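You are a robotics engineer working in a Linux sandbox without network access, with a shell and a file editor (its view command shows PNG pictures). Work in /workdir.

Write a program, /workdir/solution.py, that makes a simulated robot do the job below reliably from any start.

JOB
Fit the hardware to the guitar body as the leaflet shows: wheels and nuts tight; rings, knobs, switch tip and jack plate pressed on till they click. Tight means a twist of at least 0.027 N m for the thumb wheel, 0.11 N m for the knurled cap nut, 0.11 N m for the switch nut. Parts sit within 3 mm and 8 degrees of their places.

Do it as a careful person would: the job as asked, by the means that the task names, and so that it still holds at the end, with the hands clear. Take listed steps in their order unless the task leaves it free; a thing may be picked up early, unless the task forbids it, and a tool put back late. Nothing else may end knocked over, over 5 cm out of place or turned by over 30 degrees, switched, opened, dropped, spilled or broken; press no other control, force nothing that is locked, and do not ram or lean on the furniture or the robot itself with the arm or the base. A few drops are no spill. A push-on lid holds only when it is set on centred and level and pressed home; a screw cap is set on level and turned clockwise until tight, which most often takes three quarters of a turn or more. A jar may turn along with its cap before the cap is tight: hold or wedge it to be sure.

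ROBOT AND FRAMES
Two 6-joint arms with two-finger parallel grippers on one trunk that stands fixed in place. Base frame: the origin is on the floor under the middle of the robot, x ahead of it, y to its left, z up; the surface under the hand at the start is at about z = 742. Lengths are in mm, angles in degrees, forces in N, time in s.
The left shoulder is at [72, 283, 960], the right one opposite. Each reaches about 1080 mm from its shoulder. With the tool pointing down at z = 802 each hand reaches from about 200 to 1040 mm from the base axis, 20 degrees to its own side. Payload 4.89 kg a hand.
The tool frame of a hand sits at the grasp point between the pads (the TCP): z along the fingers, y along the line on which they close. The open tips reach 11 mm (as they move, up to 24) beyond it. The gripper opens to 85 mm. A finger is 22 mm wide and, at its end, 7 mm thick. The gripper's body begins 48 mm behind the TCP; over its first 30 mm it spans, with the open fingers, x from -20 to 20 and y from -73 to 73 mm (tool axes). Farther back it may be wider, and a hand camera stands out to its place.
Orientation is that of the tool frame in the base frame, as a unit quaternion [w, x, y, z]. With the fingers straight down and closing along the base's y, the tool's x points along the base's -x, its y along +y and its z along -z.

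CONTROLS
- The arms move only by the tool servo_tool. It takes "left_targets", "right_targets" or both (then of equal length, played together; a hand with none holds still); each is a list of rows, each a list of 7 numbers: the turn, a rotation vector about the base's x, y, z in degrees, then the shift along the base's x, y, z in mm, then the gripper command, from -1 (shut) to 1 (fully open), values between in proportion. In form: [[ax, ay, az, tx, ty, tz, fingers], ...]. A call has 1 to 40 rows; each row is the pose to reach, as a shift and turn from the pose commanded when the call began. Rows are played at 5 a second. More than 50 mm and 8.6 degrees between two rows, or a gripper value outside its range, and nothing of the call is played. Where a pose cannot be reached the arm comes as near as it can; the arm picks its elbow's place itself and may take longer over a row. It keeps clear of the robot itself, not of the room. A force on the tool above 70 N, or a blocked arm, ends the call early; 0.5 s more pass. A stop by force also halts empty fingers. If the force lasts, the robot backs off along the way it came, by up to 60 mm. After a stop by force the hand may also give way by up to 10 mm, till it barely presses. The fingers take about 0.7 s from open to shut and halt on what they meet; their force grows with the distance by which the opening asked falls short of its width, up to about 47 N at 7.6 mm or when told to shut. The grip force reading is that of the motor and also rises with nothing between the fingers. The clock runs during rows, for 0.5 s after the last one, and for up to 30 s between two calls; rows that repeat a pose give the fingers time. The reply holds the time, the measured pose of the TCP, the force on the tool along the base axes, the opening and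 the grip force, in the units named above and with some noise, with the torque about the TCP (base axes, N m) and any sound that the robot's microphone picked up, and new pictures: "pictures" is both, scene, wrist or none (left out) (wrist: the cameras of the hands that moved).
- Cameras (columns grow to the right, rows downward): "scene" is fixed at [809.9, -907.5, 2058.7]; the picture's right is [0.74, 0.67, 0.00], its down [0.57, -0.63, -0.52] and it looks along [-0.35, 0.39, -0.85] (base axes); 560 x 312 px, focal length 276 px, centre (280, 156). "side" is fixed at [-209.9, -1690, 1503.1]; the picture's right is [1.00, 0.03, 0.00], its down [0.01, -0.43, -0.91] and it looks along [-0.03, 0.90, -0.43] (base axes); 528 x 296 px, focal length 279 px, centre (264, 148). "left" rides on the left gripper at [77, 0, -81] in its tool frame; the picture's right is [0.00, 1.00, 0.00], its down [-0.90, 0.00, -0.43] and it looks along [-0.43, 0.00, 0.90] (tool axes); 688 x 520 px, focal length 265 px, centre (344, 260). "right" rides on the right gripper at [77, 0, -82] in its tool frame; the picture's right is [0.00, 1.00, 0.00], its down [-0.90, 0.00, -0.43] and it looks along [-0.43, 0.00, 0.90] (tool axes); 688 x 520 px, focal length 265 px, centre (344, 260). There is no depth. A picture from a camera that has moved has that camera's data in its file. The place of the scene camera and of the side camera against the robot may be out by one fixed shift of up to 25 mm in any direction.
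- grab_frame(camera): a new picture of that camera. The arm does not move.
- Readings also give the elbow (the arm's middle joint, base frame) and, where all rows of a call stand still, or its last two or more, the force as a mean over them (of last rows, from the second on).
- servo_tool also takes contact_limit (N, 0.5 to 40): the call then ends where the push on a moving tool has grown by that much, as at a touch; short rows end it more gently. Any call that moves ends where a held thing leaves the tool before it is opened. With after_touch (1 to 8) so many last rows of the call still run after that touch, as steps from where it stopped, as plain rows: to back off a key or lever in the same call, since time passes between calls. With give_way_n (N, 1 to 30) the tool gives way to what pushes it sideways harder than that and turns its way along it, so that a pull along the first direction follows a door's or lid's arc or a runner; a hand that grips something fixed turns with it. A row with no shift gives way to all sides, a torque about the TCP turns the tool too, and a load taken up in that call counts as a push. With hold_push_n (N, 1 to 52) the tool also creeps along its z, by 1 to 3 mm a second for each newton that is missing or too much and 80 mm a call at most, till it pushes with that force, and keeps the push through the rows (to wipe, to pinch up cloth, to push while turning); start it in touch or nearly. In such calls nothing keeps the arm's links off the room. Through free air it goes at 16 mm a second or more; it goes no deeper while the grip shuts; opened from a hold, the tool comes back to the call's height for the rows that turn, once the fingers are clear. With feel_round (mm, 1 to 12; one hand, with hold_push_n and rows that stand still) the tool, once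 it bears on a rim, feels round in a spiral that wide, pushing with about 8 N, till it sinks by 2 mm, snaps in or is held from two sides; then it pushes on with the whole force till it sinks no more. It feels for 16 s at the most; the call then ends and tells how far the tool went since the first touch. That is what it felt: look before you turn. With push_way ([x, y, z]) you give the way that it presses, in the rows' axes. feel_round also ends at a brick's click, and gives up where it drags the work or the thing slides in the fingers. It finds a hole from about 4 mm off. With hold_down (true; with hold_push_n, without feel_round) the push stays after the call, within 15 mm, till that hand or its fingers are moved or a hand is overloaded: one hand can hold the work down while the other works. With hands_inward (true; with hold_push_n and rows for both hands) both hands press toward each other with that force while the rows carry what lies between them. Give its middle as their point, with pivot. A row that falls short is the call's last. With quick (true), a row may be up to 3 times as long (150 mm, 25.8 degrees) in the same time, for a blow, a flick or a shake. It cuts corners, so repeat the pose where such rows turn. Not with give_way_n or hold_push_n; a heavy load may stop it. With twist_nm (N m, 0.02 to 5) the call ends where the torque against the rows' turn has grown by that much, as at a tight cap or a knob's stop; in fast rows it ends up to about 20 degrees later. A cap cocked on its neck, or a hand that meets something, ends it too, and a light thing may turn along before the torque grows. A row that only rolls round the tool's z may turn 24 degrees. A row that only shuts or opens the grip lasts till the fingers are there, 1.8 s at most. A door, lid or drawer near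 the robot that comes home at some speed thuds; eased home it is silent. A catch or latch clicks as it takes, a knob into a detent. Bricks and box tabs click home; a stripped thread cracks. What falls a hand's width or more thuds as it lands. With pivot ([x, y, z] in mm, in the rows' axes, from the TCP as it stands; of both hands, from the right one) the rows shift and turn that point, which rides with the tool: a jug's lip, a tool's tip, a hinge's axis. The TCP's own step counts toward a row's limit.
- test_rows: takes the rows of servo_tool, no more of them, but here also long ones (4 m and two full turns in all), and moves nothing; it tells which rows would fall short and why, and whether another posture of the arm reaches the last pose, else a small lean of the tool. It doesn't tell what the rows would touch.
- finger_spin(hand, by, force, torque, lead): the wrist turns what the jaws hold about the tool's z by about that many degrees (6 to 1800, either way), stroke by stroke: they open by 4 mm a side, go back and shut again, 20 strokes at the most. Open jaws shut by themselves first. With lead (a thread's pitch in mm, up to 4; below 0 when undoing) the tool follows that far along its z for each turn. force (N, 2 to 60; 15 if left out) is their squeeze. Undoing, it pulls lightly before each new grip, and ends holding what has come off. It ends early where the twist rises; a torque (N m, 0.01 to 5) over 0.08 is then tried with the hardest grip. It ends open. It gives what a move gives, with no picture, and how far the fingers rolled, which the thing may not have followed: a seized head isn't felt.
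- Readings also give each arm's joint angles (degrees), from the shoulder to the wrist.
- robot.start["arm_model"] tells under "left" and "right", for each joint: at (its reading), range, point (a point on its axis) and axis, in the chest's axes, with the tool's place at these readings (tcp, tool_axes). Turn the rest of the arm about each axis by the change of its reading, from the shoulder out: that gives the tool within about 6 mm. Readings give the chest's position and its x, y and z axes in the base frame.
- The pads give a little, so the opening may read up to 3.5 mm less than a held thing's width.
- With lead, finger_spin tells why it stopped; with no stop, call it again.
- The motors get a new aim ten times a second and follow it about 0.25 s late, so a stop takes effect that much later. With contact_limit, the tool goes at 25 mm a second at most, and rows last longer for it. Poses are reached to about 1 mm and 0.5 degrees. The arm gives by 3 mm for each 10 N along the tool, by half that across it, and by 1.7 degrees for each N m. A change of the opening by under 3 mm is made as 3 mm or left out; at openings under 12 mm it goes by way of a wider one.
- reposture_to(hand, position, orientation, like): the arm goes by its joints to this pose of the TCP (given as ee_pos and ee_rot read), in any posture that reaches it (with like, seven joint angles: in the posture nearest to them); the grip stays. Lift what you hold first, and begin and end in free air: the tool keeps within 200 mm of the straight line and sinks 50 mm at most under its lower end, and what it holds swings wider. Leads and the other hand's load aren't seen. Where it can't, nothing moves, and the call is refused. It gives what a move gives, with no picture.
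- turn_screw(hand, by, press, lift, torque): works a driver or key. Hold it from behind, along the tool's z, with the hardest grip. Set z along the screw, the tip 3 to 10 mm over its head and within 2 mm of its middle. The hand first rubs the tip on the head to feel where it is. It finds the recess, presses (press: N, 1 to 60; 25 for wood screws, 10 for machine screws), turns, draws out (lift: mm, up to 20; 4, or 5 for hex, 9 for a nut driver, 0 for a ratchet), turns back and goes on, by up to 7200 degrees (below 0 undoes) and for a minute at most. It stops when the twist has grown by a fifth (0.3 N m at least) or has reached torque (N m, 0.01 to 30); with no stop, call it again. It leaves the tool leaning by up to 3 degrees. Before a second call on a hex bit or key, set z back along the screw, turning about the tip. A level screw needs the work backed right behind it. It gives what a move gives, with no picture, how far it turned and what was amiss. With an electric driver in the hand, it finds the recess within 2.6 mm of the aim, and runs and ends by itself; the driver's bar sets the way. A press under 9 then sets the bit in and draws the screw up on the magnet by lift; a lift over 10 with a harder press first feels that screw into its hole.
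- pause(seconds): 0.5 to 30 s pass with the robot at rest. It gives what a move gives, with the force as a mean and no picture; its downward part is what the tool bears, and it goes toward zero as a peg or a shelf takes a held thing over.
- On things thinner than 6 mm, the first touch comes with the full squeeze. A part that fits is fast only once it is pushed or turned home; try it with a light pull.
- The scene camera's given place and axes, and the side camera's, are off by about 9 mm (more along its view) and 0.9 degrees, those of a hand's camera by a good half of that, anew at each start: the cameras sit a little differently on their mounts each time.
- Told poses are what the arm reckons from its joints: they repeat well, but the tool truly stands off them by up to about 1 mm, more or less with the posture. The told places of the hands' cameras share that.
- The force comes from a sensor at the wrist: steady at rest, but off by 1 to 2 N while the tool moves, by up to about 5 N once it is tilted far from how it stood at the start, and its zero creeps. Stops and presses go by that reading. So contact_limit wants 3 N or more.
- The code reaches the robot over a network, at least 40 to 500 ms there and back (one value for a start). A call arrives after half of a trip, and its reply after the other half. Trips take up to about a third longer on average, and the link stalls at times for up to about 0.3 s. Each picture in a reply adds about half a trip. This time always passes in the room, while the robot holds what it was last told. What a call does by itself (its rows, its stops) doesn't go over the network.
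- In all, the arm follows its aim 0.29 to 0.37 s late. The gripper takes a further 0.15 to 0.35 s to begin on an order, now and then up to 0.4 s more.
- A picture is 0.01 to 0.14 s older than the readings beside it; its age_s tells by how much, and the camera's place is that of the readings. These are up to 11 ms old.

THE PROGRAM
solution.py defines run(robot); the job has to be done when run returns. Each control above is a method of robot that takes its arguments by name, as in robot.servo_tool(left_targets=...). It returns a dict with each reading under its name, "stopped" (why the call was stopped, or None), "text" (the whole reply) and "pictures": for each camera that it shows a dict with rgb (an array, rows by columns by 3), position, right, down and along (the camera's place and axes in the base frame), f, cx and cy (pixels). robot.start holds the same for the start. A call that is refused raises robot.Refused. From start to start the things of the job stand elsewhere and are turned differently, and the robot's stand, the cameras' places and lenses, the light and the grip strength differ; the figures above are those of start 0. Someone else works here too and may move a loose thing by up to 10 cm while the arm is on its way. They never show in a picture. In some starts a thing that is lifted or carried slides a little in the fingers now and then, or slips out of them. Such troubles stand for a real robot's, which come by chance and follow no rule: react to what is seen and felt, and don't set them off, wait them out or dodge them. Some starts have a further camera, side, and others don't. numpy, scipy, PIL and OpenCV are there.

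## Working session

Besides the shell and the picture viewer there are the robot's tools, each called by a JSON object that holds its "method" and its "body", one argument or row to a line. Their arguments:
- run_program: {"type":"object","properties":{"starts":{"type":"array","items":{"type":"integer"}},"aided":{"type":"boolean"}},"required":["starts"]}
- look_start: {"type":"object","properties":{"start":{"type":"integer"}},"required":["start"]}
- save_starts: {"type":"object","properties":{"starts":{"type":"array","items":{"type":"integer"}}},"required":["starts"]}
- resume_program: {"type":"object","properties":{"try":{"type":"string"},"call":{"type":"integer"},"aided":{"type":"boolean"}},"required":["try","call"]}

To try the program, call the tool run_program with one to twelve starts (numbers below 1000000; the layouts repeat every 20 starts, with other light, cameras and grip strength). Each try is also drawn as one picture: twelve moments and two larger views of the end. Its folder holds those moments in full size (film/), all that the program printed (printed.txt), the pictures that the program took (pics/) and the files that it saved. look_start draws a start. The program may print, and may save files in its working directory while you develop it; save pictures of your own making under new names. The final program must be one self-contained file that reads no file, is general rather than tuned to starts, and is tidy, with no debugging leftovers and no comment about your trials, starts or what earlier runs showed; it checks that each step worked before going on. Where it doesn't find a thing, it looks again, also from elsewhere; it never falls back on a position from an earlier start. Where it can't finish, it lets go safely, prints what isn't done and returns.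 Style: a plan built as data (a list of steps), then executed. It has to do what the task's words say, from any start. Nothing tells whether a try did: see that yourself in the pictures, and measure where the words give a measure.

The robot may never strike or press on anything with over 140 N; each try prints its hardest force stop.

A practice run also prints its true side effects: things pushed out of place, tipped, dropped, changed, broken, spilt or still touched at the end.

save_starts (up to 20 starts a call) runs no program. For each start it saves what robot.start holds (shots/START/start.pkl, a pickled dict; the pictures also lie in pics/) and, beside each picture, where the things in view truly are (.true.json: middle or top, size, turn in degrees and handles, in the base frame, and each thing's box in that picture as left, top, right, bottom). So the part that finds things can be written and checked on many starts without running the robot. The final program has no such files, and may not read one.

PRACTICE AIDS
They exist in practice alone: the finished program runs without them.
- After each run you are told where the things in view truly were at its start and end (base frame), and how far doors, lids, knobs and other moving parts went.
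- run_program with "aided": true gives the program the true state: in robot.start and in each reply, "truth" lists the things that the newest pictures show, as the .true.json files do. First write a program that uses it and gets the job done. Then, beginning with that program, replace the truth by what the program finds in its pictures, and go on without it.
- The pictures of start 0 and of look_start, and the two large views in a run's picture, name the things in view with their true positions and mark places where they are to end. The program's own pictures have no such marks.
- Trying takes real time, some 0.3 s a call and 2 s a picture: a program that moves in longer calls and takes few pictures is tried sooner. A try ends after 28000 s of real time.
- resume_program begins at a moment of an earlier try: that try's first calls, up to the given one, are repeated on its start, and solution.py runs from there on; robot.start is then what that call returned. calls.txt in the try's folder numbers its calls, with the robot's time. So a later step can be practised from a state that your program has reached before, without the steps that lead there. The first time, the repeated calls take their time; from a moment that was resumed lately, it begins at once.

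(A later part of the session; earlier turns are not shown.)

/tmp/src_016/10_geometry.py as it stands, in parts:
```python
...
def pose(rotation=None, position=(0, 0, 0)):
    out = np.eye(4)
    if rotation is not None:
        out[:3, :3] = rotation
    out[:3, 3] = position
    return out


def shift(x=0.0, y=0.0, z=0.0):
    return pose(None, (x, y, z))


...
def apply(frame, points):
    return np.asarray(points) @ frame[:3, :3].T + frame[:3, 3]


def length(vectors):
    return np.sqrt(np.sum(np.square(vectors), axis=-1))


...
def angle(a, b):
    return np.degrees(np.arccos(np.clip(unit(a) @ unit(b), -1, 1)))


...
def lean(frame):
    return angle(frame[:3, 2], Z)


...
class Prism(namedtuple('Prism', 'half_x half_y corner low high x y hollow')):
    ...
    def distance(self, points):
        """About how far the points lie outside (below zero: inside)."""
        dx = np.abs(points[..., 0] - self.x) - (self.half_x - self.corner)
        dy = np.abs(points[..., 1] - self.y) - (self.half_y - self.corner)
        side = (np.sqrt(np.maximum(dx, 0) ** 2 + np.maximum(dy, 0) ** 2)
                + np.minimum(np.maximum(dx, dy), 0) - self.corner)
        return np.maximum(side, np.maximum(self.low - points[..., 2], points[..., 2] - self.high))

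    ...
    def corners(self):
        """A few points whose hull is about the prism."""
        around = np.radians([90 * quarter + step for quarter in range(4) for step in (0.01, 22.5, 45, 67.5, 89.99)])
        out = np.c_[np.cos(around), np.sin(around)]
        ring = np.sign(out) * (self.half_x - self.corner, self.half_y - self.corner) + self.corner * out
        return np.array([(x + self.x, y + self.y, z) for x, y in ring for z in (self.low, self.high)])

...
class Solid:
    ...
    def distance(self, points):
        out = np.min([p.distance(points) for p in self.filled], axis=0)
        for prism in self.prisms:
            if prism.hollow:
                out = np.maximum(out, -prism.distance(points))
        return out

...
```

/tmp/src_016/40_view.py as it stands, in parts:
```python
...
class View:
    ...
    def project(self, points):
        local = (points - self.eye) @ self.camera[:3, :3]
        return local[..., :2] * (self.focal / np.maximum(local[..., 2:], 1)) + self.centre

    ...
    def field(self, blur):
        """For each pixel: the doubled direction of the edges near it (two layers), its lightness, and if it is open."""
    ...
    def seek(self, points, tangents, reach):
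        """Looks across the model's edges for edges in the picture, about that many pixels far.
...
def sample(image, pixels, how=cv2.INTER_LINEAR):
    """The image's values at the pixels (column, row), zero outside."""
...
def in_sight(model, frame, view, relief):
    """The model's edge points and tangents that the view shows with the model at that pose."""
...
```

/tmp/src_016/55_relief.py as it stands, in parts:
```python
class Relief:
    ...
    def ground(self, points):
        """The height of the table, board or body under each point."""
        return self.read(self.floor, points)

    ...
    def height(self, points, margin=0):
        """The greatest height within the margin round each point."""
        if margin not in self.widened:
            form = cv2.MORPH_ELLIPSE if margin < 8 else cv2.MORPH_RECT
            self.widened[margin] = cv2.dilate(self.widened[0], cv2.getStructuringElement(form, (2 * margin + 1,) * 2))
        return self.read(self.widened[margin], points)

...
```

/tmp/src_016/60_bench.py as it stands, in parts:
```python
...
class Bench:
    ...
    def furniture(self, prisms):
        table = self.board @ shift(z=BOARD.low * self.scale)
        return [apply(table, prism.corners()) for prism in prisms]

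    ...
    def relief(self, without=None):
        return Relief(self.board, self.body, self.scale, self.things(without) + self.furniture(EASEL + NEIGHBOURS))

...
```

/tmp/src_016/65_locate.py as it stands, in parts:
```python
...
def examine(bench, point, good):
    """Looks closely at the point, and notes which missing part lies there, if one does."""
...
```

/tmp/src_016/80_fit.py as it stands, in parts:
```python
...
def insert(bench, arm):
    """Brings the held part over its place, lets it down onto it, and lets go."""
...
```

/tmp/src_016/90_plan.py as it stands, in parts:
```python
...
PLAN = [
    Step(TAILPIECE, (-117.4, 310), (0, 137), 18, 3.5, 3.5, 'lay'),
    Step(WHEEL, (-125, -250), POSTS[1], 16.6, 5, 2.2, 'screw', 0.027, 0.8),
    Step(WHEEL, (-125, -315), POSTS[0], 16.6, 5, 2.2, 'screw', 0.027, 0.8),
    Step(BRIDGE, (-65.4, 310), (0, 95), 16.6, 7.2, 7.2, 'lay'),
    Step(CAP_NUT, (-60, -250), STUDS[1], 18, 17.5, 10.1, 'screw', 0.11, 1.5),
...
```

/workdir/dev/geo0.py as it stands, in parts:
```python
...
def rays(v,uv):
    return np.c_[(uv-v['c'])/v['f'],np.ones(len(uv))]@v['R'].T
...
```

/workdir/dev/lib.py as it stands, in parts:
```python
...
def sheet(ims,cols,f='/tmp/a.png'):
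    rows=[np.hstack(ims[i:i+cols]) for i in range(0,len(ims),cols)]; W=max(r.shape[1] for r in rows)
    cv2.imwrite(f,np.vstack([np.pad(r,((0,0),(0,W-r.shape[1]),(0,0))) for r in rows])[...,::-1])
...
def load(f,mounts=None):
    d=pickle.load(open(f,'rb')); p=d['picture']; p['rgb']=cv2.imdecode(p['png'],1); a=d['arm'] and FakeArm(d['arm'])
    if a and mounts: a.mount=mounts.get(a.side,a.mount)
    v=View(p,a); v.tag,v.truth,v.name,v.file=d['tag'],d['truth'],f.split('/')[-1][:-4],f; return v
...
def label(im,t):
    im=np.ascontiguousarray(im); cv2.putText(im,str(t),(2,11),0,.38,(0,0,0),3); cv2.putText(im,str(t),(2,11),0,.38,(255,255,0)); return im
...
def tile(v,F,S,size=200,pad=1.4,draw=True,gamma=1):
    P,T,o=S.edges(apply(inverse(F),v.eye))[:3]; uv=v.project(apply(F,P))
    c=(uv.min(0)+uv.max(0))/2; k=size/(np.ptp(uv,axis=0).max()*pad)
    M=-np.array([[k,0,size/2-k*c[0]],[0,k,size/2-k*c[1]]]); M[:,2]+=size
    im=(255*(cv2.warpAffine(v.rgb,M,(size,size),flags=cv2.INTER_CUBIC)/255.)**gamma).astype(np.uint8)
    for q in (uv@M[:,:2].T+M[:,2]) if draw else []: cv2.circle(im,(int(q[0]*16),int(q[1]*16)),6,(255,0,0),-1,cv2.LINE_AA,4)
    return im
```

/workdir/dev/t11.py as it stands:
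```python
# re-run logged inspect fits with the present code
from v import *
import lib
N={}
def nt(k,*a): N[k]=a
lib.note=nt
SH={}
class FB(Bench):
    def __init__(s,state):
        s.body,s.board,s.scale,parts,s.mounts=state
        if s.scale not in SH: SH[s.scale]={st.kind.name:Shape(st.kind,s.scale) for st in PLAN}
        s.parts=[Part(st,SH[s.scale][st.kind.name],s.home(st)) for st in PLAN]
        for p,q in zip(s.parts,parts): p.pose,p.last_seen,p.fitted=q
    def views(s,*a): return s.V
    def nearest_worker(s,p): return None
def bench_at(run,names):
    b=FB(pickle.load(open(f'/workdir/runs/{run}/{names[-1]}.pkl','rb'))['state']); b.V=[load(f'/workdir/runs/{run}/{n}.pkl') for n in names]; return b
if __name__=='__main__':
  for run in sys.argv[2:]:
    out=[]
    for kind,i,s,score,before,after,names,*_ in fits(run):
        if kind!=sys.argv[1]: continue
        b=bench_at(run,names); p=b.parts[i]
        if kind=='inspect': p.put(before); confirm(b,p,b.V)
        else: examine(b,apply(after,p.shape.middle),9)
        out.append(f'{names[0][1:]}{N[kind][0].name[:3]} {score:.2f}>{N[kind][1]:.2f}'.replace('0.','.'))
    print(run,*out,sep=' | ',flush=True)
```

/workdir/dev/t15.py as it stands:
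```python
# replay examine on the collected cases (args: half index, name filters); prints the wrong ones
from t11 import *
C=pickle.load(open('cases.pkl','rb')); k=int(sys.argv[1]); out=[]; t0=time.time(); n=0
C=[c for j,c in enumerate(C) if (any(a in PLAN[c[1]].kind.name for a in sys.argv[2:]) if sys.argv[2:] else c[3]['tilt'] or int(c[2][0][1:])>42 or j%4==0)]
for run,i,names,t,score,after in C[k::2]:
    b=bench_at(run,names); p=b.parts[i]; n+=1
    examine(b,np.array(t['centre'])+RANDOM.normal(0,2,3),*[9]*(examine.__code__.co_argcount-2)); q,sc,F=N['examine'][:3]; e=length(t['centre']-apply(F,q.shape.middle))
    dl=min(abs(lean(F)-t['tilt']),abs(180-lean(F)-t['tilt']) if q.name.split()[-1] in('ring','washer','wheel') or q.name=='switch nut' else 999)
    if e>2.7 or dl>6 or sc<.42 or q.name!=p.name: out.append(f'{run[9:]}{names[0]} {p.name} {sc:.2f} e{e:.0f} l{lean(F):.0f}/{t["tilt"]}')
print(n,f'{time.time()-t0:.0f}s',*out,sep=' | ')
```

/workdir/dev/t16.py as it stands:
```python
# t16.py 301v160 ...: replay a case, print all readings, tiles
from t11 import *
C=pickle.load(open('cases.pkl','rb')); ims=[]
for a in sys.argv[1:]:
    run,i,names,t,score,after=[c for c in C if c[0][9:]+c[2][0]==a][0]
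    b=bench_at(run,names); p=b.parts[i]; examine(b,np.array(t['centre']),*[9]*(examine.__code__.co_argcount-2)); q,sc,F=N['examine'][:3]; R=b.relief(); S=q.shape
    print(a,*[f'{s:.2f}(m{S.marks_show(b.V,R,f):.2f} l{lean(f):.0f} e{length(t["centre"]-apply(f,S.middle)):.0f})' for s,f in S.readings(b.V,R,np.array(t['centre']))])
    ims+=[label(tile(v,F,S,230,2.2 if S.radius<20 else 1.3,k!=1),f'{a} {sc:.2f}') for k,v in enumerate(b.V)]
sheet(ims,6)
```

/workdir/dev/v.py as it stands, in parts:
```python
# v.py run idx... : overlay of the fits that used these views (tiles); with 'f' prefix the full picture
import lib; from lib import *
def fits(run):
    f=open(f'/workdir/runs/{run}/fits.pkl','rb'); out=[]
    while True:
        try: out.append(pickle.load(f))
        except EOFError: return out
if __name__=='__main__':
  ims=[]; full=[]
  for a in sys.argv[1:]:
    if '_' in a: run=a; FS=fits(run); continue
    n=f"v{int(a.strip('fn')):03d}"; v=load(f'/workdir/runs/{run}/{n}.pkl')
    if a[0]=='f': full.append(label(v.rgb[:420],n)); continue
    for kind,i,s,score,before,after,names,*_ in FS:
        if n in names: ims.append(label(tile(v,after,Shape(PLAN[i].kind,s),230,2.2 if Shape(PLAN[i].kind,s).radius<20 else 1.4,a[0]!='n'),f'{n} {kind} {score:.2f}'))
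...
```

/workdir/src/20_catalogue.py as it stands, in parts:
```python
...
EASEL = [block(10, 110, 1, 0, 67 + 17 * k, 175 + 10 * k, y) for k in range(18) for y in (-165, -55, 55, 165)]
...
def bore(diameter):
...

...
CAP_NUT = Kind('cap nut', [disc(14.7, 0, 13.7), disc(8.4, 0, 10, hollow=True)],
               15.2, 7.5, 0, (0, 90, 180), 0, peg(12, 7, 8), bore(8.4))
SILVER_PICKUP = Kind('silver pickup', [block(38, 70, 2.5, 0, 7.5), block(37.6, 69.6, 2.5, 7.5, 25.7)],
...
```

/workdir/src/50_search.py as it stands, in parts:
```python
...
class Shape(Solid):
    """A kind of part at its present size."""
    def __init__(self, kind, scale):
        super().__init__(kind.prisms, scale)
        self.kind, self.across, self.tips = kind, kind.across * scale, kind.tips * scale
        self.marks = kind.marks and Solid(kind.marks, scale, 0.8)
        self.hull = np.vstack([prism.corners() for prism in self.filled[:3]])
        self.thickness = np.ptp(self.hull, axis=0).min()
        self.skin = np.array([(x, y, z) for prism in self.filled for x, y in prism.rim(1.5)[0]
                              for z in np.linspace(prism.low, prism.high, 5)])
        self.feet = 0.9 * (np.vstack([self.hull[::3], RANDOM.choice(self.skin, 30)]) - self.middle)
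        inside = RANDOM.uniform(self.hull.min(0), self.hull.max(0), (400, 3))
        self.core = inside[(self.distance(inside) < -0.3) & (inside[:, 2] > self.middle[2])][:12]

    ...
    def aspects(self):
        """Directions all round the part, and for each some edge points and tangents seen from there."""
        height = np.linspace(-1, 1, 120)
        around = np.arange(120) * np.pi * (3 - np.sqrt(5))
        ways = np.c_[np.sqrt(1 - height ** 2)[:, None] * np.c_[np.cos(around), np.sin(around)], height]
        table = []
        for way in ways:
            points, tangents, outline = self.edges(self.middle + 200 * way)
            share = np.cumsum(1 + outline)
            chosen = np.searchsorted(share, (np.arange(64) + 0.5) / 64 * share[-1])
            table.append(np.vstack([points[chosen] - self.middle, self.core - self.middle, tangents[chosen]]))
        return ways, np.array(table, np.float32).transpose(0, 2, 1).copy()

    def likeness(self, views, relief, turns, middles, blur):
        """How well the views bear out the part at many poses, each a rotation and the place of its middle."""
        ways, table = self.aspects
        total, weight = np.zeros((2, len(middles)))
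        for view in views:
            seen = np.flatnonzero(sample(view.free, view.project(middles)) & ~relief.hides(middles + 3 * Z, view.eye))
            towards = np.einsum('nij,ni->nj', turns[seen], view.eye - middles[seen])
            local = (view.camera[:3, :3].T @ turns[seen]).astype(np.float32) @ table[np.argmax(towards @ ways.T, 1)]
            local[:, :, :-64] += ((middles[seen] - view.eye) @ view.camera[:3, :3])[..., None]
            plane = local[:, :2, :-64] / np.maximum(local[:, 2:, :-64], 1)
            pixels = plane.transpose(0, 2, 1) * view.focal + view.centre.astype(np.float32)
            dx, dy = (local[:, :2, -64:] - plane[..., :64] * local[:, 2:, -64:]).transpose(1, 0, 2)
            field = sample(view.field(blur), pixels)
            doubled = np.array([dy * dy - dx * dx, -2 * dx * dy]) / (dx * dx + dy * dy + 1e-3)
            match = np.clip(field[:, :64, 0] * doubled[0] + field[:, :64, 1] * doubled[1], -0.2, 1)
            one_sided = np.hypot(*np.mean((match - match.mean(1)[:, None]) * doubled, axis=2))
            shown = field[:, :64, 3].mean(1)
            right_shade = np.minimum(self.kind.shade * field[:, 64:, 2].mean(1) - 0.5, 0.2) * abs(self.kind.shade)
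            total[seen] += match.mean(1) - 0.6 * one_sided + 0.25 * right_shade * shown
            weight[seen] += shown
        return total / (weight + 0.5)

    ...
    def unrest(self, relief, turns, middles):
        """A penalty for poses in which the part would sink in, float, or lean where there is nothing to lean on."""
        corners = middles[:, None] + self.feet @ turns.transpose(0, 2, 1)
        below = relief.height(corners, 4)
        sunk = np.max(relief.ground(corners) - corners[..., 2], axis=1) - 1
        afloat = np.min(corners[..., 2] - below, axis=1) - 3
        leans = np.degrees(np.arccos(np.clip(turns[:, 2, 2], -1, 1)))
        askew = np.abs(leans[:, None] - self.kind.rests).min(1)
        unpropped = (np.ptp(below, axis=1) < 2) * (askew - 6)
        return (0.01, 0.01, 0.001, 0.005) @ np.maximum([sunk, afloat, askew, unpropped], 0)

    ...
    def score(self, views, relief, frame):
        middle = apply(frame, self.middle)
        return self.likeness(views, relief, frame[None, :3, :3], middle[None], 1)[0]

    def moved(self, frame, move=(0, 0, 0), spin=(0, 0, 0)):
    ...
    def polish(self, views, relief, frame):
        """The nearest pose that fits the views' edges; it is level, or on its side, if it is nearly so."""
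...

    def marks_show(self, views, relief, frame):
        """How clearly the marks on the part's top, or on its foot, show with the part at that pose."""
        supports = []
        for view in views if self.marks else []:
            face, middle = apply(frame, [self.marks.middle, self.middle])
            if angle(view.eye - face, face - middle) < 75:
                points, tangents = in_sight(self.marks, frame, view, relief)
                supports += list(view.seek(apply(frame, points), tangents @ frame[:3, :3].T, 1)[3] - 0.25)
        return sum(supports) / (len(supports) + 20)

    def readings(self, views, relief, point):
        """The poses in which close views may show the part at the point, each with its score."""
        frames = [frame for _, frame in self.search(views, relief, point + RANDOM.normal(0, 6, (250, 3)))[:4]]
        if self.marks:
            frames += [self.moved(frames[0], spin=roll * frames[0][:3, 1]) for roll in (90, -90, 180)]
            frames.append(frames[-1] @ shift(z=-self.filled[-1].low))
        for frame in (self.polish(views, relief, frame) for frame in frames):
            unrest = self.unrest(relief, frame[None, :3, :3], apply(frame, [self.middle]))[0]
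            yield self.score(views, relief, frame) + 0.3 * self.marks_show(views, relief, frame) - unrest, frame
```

View /tmp/a.png

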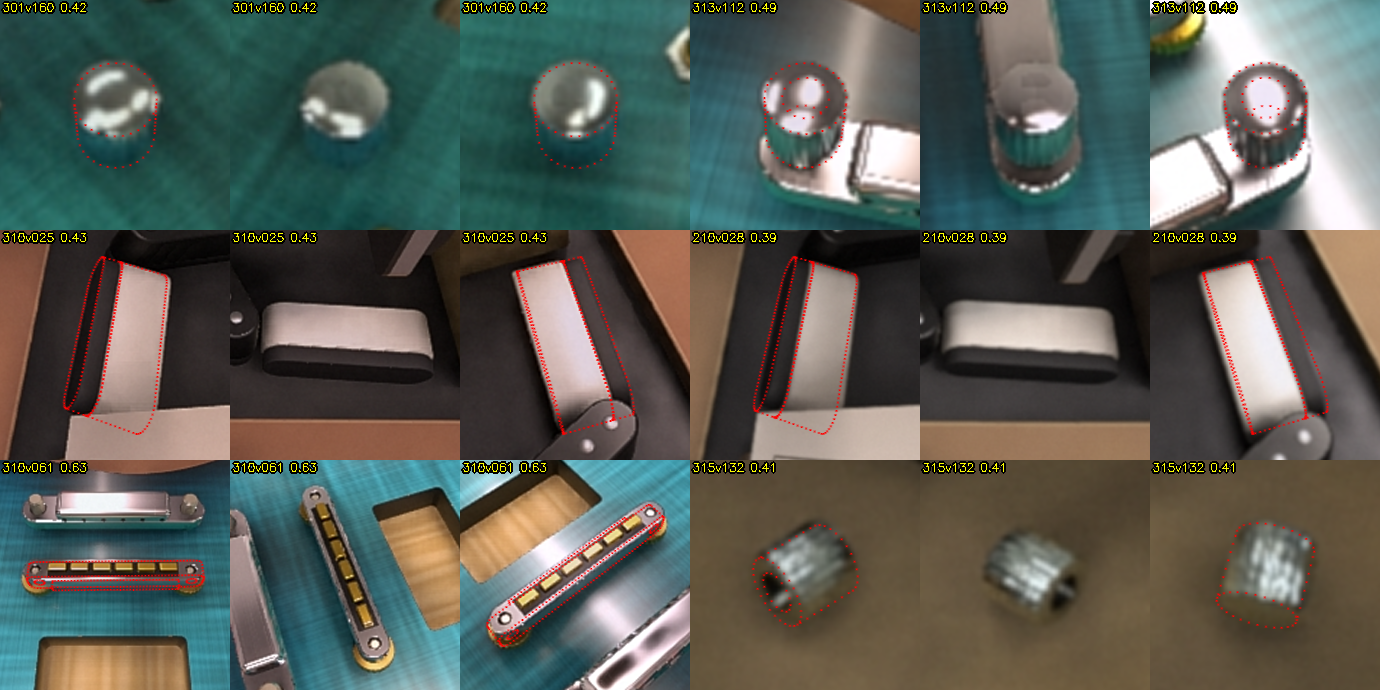

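```bash
cd /workdir; python3 - <<'E'
import sys; sys.path.insert(0,'dev'); from ed import *
sub('50',"self.core = inside[(self.distance(inside) < -0.3) & (inside[:, 2] > self.middle[2])][:12]","self.core = inside[self.distance(inside) < -0.3][:24]")
sub('50','''"""Directions all round the part, and for each some edge points and tangents seen from there."""''','''"""Directions all round the part; for each some edge points and tangents, and the shades over its core."""''')
sub('50',"        table = []\n","        table, shades = [], []\n")
sub('50',"""        return ways, np.array(table, np.float32).transpose(0, 2, 1).copy()
""","""            rays = self.core[:, None] + way * np.arange(self.radius, -0.5, -0.5)[:, None]
            surface = rays[np.arange(len(rays)), np.argmax(self.distance(rays) < 0.2, axis=1)]
            shades.append(np.where(surface[:, 2] > self.filled[-1].low - 0.3, self.kind.shade, -1))
        return ways, np.array(table, np.float32).transpose(0, 2, 1).copy(), np.array(shades)
""")
sub('50',"ways, table = self.aspects","ways, table, shades = self.aspects")
sub('50',"""            towards = np.einsum('nij,ni->nj', turns[seen], view.eye - middles[seen])
            local = (view.camera[:3, :3].T @ turns[seen]).astype(np.float32) @ table[np.argmax(towards @ ways.T, 1)]
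""","""            aspect = np.argmax(np.einsum('nij,ni->nj', turns[seen], view.eye - middles[seen]) @ ways.T, axis=1)
            local = (view.camera[:3, :3].T @ turns[seen]).astype(np.float32) @ table[aspect]
""")
sub('50',"""            right_shade = np.minimum(self.kind.shade * field[:, 64:, 2].mean(1) - 0.5, 0.2) * abs(self.kind.shade)
            total[seen] += match.mean(1) - 0.6 * one_sided + 0.25 * right_shade * shown
""","""            right_shade = np.minimum(np.mean(shades[aspect] * field[:, 64:, 2], 1) - 0.5, 0.3 + 0.1 * self.kind.shade)
            total[seen] += match.mean(1) - 0.6 * one_sided + 0.25 * abs(self.kind.shade) * right_shade * shown
""")
cut('50',"    def marks_show","    def readings",'''    def marks_show(self, views, relief, frame):
        """How clearly the marks on the part's top, or the dark bore in its foot, show with the part at that pose."""
        lengthwise, crosswise = [], []
        for view in views if self.marks else []:
            face, middle = apply(frame, [self.marks.middle, self.middle])
            points, tangents = in_sight(self.marks, frame, view, relief)
            if angle(view.eye - face, face - middle) < 75 and len(points):
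                pixels, _, _, support = view.seek(apply(frame, points), tangents @ frame[:3, :3].T, 1)
                inner, outer = (np.median(sample(view.smooth, pixels + way * (pixels - view.project(face))))
                                for way in (-0.5, 0.4))
                support = support * (self.marks.middle[2] > 0 or inner < outer - 10) - 0.2
                lengthwise += list(support[np.abs(tangents[:, 1]) > 0.7])
                crosswise += list(support[np.abs(tangents[:, 1]) < 0.7])
        return min(sum(supports) / (len(supports) + 10) for supports in (lengthwise, crosswise))

''')
sub('50',"""        middle = apply(frame, self.middle)
        return self.likeness(views, relief, frame[None, :3, :3], middle[None], 1)[0]
""","""        likeness = self.likeness(views, relief, frame[None, :3, :3], apply(frame, [self.middle]), 1)[0]
        return likeness + 0.35 * self.marks_show(views, relief, frame)
""")
sub('50',"self.score(views, relief, frame) + 0.3 * self.marks_show(views, relief, frame) - unrest","self.score(views, relief, frame) - unrest")
sub('20',"bore(8.4)","bore(7.8)")
E
cd dev; export OMP_NUM_THREADS=1 OPENBLAS_NUM_THREADS=1; python3 t16.py 301v160 313v112 310v025 210v028 310v061 315v132 314v412 303v467 317v467;  python3 t15.py 0 & python3 t15.py 1; wait
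```

```text
301v160 0.42(m0.00 l0 e1) 0.37(m0.05 l180 e2) 0.26(m-0.14 l90 e2) 0.23(m-0.14 l90 e2) 0.15(m-0.14 l90 e1) 0.14(m-0.14 l90 e1) 0.36(m0.01 l180 e2) 0.36(m0.01 l180 e2)
313v112 0.42(m-0.09 l180 e1) 0.49(m0.00 l0 e1) 0.52(m0.00 l0 e1) 0.35(m-0.14 l90 e2) 0.26(m0.08 l90 e2) 0.23(m-0.14 l90 e2) 0.52(m0.00 l0 e1) 0.52(m0.00 l0 e1)
310v025 0.44(m0.00 l90 e1) 0.41(m-0.14 l27 e10) 0.33(m0.00 l90 e4) 0.34(m-0.13 l10 e12) -0.01(m0.00 l169 e5) 0.24(m-0.17 l7 e4) 0.20(m-0.16 l90 e1) 0.34(m-0.09 l90 e7)
210v028 0.42(m0.00 l90 e2) 0.56(m0.14 l65 e5) 0.32(m-0.14 l90 e8) 0.22(m-0.17 l18 e5) -0.14(m0.00 l175 e3) 0.12(m-0.18 l7 e3) 0.21(m-0.17 l90 e2) 0.30(m-0.14 l90 e8)
310v061 0.55(m-0.11 l90 e4) 0.58(m0.06 l90 e2) 0.49(m0.03 l90 e12) 0.55(m0.00 l158 e4) 0.51(m0.00 l180 e3) 0.52(m0.30 l0 e2) 0.47(m-0.04 l90 e2) 0.36(m0.25 l90 e9)
315v132 0.41(m0.19 l90 e1) 0.32(m0.00 l0 e2) 0.29(m-0.14 l90 e2) 0.25(m-0.18 l180 e1) 0.24(m-0.18 l180 e1) 0.33(m0.00 l0 e1) 0.28(m-0.14 l90 e2) 0.28(m-0.14 l90 e2)
314v412 0.74(m0.47 l180 e2) 0.69(m0.00 l0 e2) 0.26(m-0.13 l90 e3) 0.27(m-0.13 l90 e3) 0.18(m0.00 l90 e3) 0.12(m-0.13 l90 e4) 0.65(m0.00 l0 e2) 0.65(m0.00 l0 e2)
303v467 0.83(m0.00 l0 e0) 0.98(m0.43 l180 e0) 0.36(m-0.13 l90 e1) 0.38(m0.00 l90 e1) 0.29(m-0.13 l90 e0) 0.30(m-0.13 l90 e1) 0.97(m0.42 l180 e0) 0.97(m0.42 l180 e0)
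317v467 0.68(m0.00 l31 e1) 0.87(m0.56 l148 e1) 0.47(m0.00 l68 e1) 0.39(m-0.11 l180 e3) 0.26(m-0.16 l129 e1) 0.42(m0.00 l47 e1) 0.87(m0.56 l148 e1) 0.87(m0.56 l148 e1)
99 | 87s | 300v110 white pickup 0.43 e12 l0/0 | 301v160 cap nut 0.41 e1 l0/0 | 304v046 tailpiece 0.56 e2 l0/24 | 313v476 narrow ring 0.04 e37 l72/0 | 314v025 black pickup 0.37 e2 l90/90 | 315v056 thumb wheel 0.58 e1 l17/0 | 315v132 cap nut 0.42 e1 l90/90
99 | 98s | 213v025 white pickup 0.72 e32 l0/90 | 307v138 switch nut 0.57 e1 l0/7 | 309v183 cap nut 0.39 e1 l0/90 | 310v061 bridge 0.55 e4 l158/0 | 314v246 switch washer -0.00 e1 l0/0
```

```bash
cd /workdir/dev; cat > /tmp/x.py <<'E'
import sys; sys.path.insert(0,'/workdir/dev')
from t11 import *
C=pickle.load(open('cases.pkl','rb')); ims=[]
for a in sys.argv[1:]:
    run,i,names,t,score,after=[c for c in C if c[0][9:]+c[2][0]==a][0]
    b=bench_at(run,names); p=b.parts[i]; examine(b,np.array(t['centre']),9); R=b.relief(); S=p.shape
    rs=sorted([r for k in range(2) for r in S.readings(b.V,R,np.array(t['centre']))],key=lambda r:-r[0]); keep=[]
    for s,f in rs:
        if all(abs(lean(f)-lean(g))>8 for _,g in keep): keep.append((s,f))
    for s,F in keep[:2]:
        print(a,round(s,2),round(lean(F)),t['tilt'],[round(S.score([v],R,F),2) for v in b.V],S.unrest(R,F[None,:3,:3],apply(F,[S.middle])))
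        ims+=[label(tile(v,F,S,230,2.2 if S.radius<20 else 1.3),f'{a} {s:.2f} l{lean(F):.0f}') for k,v in enumerate(b.V)]
sheet(ims,6)
E
python3 /tmp/x.py 210v028 309v183 304v046
```

```text
210v028 0.55 65 90 [np.float64(0.44), np.float64(0.42), np.float64(0.38)] [0.02]
210v028 0.45 90 90 [np.float64(0.31), np.float64(0.37), np.float64(0.33)] [0.]
309v183 0.39 0 90 [np.float64(0.32), np.float64(0.21), np.float64(0.38)] [0.]
309v183 0.38 90 90 [np.float64(0.36), np.float64(0.32), np.float64(0.27)] [0.]
304v046 0.7 19 24 [np.float64(0.55), np.float64(0.52), np.float64(0.58)] [0.02]
304v046 0.51 180 24 [np.float64(0.39), np.float64(0.38), np.float64(0.41)] [0.]
```

View /tmp/a.png

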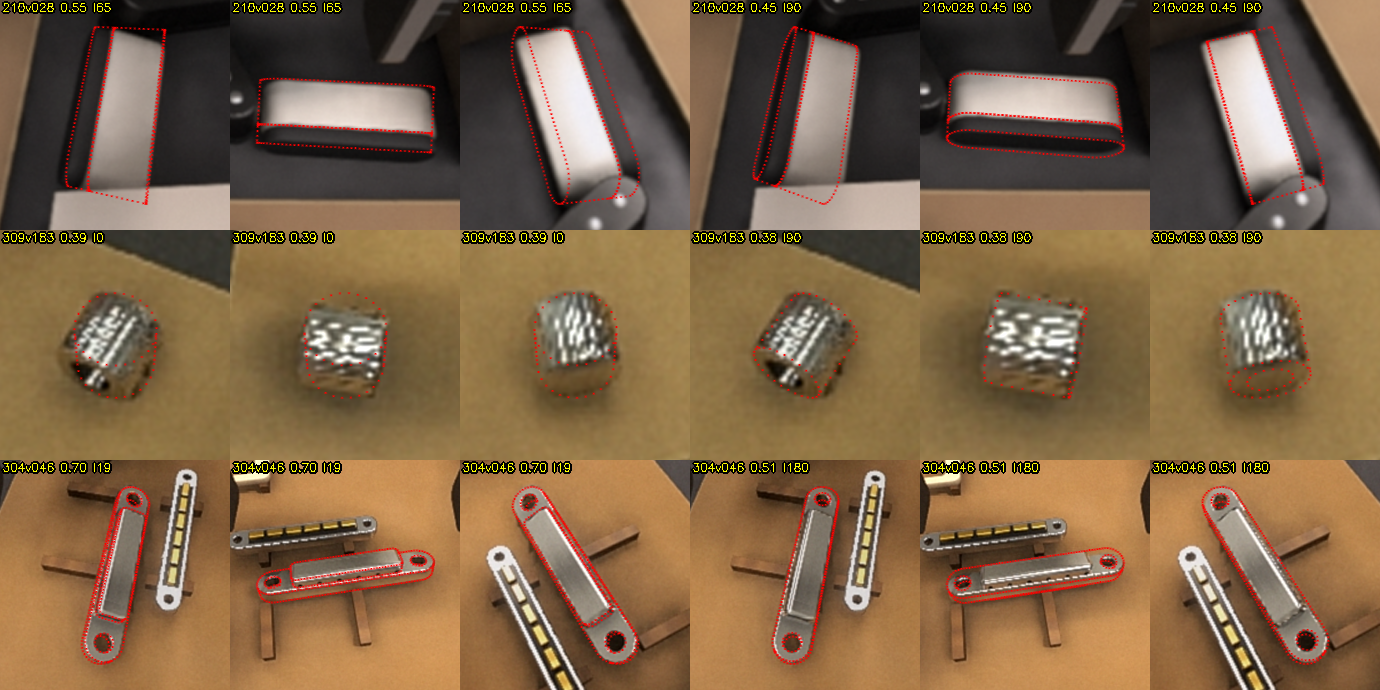

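```bash
cd /workdir; python3 - <<'E'
import sys; sys.path.insert(0,'dev'); from ed import *
sub('50',"share = np.cumsum(1 + outline)","share = np.cumsum((1 + outline) * np.where(points[:, 2] > self.dark_base - 0.3, 1, 0.3))")
sub('50',"surface[:, 2] > self.filled[-1].low - 0.3","surface[:, 2] > self.dark_base - 0.3")
sub('50',"shift(z=-self.filled[-1].low)","shift(z=-self.dark_base)")
sub('50',"""        self.hull = np""","""        self.dark_base = self.filled[0].high * kind.name.endswith('pickup')
        self.hull = np""")
sub('50',"""        below = relief.height(corners, 4)
        sunk = np.max(relief.ground(corners) - corners[..., 2], axis=1) - 1
""","""        ground, below = relief.ground(corners), relief.height(corners, 4)
        below = np.where(below < corners[..., 2] + 8, below, ground)
        sunk = np.max(ground - corners[..., 2], axis=1) - 1
""")
sub('50',"(0.01, 0.01, 0.001, 0.005)","(0.01, 0.01, 0.002, 0.005)")
E
cd dev; export OMP_NUM_THREADS=1 OPENBLAS_NUM_THREADS=1; python3 /tmp/x.py 210v028 310v025;  python3 t15.py 0 pickup & python3 t15.py 1 pickup; wait
```

```text
210v028 0.47 65 90 [np.float64(0.45), np.float64(0.45), np.float64(0.4)] [0.14]
210v028 0.43 90 90 [np.float64(0.24), np.float64(0.37), np.float64(0.36)] [0.]
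310v025 0.46 90 90 [np.float64(0.25), np.float64(0.43), np.float64(0.33)] [0.]
310v025 0.41 65 90 [np.float64(0.41), np.float64(0.34), np.float64(0.4)] [0.15]
55 | 80s | 314v025 black pickup 0.38 e2 l90/90
56 | 83s | 213v025 white pickup 0.73 e32 l0/90 | 300v110 white pickup 0.44 e12 l0/0 | 301v193 silver pickup 0.37 e3 l90/82
```

```bash
cd /workdir/dev; cat > /tmp/y.py <<'E'
import sys; sys.path.insert(0,'/workdir/dev')
from t11 import *
C=pickle.load(open('cases.pkl','rb')); ims=[]
run,i,names,t,score,after=[c for c in C if c[0][9:]+c[2][0]=='210v028'][0]
b=bench_at(run,names); p=b.parts[i]; examine(b,np.array(t['centre']),9); R=b.relief(); S=p.shape; print(t,b.scale)
F=max([r for r in S.readings(b.V,R,np.array(t['centre'])) if abs(lean(r[1])-90)<2],key=lambda r:r[0])[1]
for v in b.V: ims.append(tile(v,F,S,400,1.2,gamma=.6))
for v in b.V:
    v.rgb=np.dstack([np.clip(length(v.ridges)*255,0,255)]*2+[(1-v.open)*160]).astype(np.uint8); ims.append(tile(v,F,S,400,1.2))
sheet(ims,3)
E
python3 /tmp/y.py
```

```text
{'name': 'white pickup', 'centre': [858.0, 247.0, 750.0], 'size': [17.0, 66.0, 26.0], 'yaw': -3.0, 'tilt': 90, 'foot_top_z': [741.0, 759.0]} 0.9434128246061764
```

View /tmp/a.png

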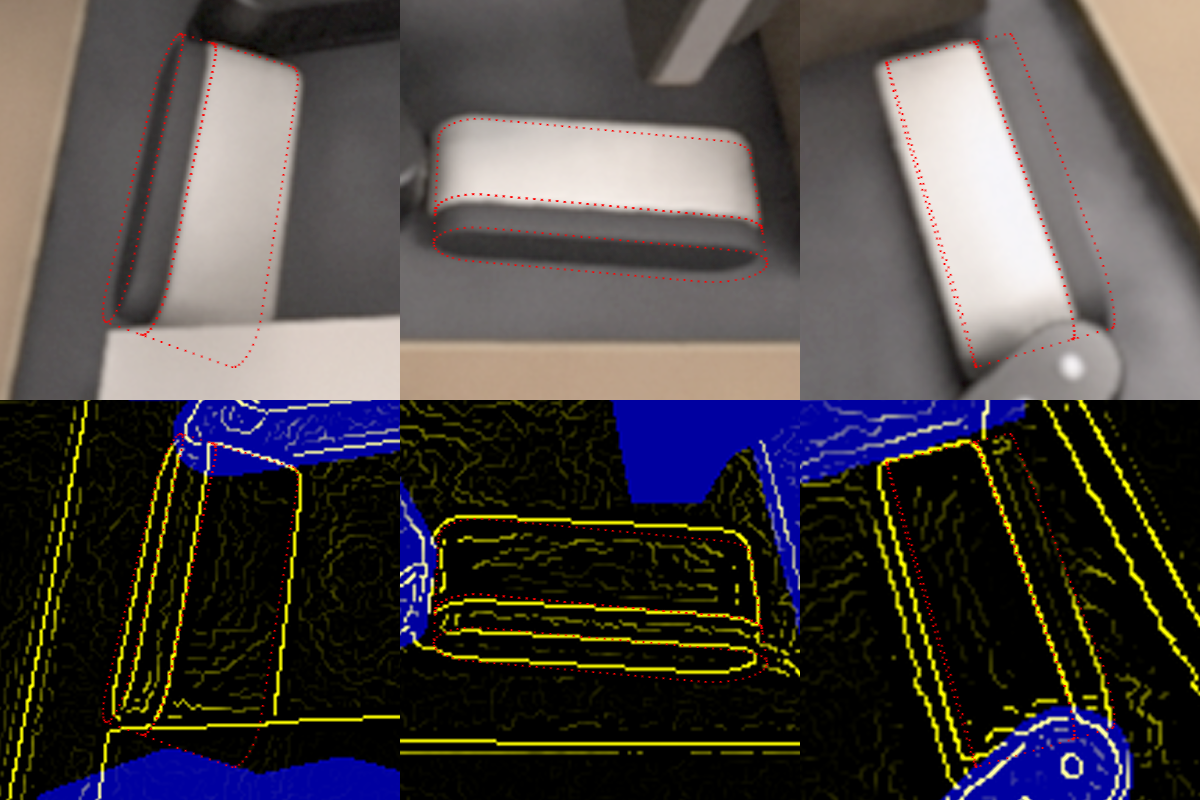

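```bash
cd /workdir/dev; cat > /tmp/y.py <<'E'
import sys; sys.path.insert(0,'/workdir/dev')
from t11 import *
C=pickle.load(open('cases.pkl','rb'))
for nm,tilt in (('white pickup',90),('white pickup',0),('black pickup',90),('black pickup',0),('silver pickup',0)):
  cs=[c for c in C if PLAN[c[1]].kind.name==nm and c[3]['tilt']==tilt and abs(lean(c[5])-tilt)<1 and c[0]>'016'][:5]; B=[]
  for run,i,names,t,score,after in cs:
    b=bench_at(run,names); b.parts[i].pose=None; B.append((b,b.relief(),after))
  K=PLAN[i].kind; print(nm,tilt,len(B))
  for base in (5,6,7.5):
    o=[]
    for top in (25,25.7,26.3,27):
        k=K._replace(prisms=[K.prisms[0]._replace(high=base),K.prisms[1]._replace(low=base,high=top)],marks=()); sc=[]
        for b,R,F in B:
            S=Shape(k,b.scale); sc.append(max(S.score(b.V,R,S.polish(b.V,R,F@shift(z=z))) for z in (0,1.5)))
        o.append(np.mean(sc))
    print('  ',base,np.array(o))
run,i,names,t,score,after=[c for c in C if c[0][9:]+c[2][0]=='210v028'][0]
b=bench_at(run,names); ims=[]
for v in (b.V[0],b.V[2]):
    im=v.rgb.copy()
    for P in b.furniture(EASEL[:16]):
        if np.min((P-v.eye)@v.camera[:3,2])>5: cv2.polylines(im,[cv2.convexHull(np.rint(v.project(P)).astype(np.int32))],True,(255,0,0))
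    ims.append(im[::-1,::-1])
sheet(ims,2)
E
time python3 /tmp/y.py
```

```text
white pickup 90 5
   5 [0.73 0.71 0.67 0.58]
   6 [0.67 0.76 0.75 0.71]
   7.5 [0.54 0.59 0.69 0.74]
white pickup 0 5
   5 [0.73 0.74 0.74 0.71]
   6 [0.73 0.74 0.74 0.73]
   7.5 [0.75 0.74 0.75 0.73]
black pickup 90 5
   5 [0.61 0.59 0.53 0.48]
   6 [0.64 0.66 0.64 0.58]
   7.5 [0.56 0.62 0.65 0.65]
black pickup 0 5
   5 [0.61 0.62 0.63 0.64]
   6 [0.6  0.59 0.6  0.61]
   7.5 [0.59 0.59 0.58 0.6 ]
silver pickup 0 5
   5 [0.62 0.61 0.6  0.61]
   6 [0.63 0.62 0.6  0.6 ]
   7.5 [0.64 0.63 0.62 0.61]
real	0m42.322s
user	0m42.133s
sys	0m0.531s
```

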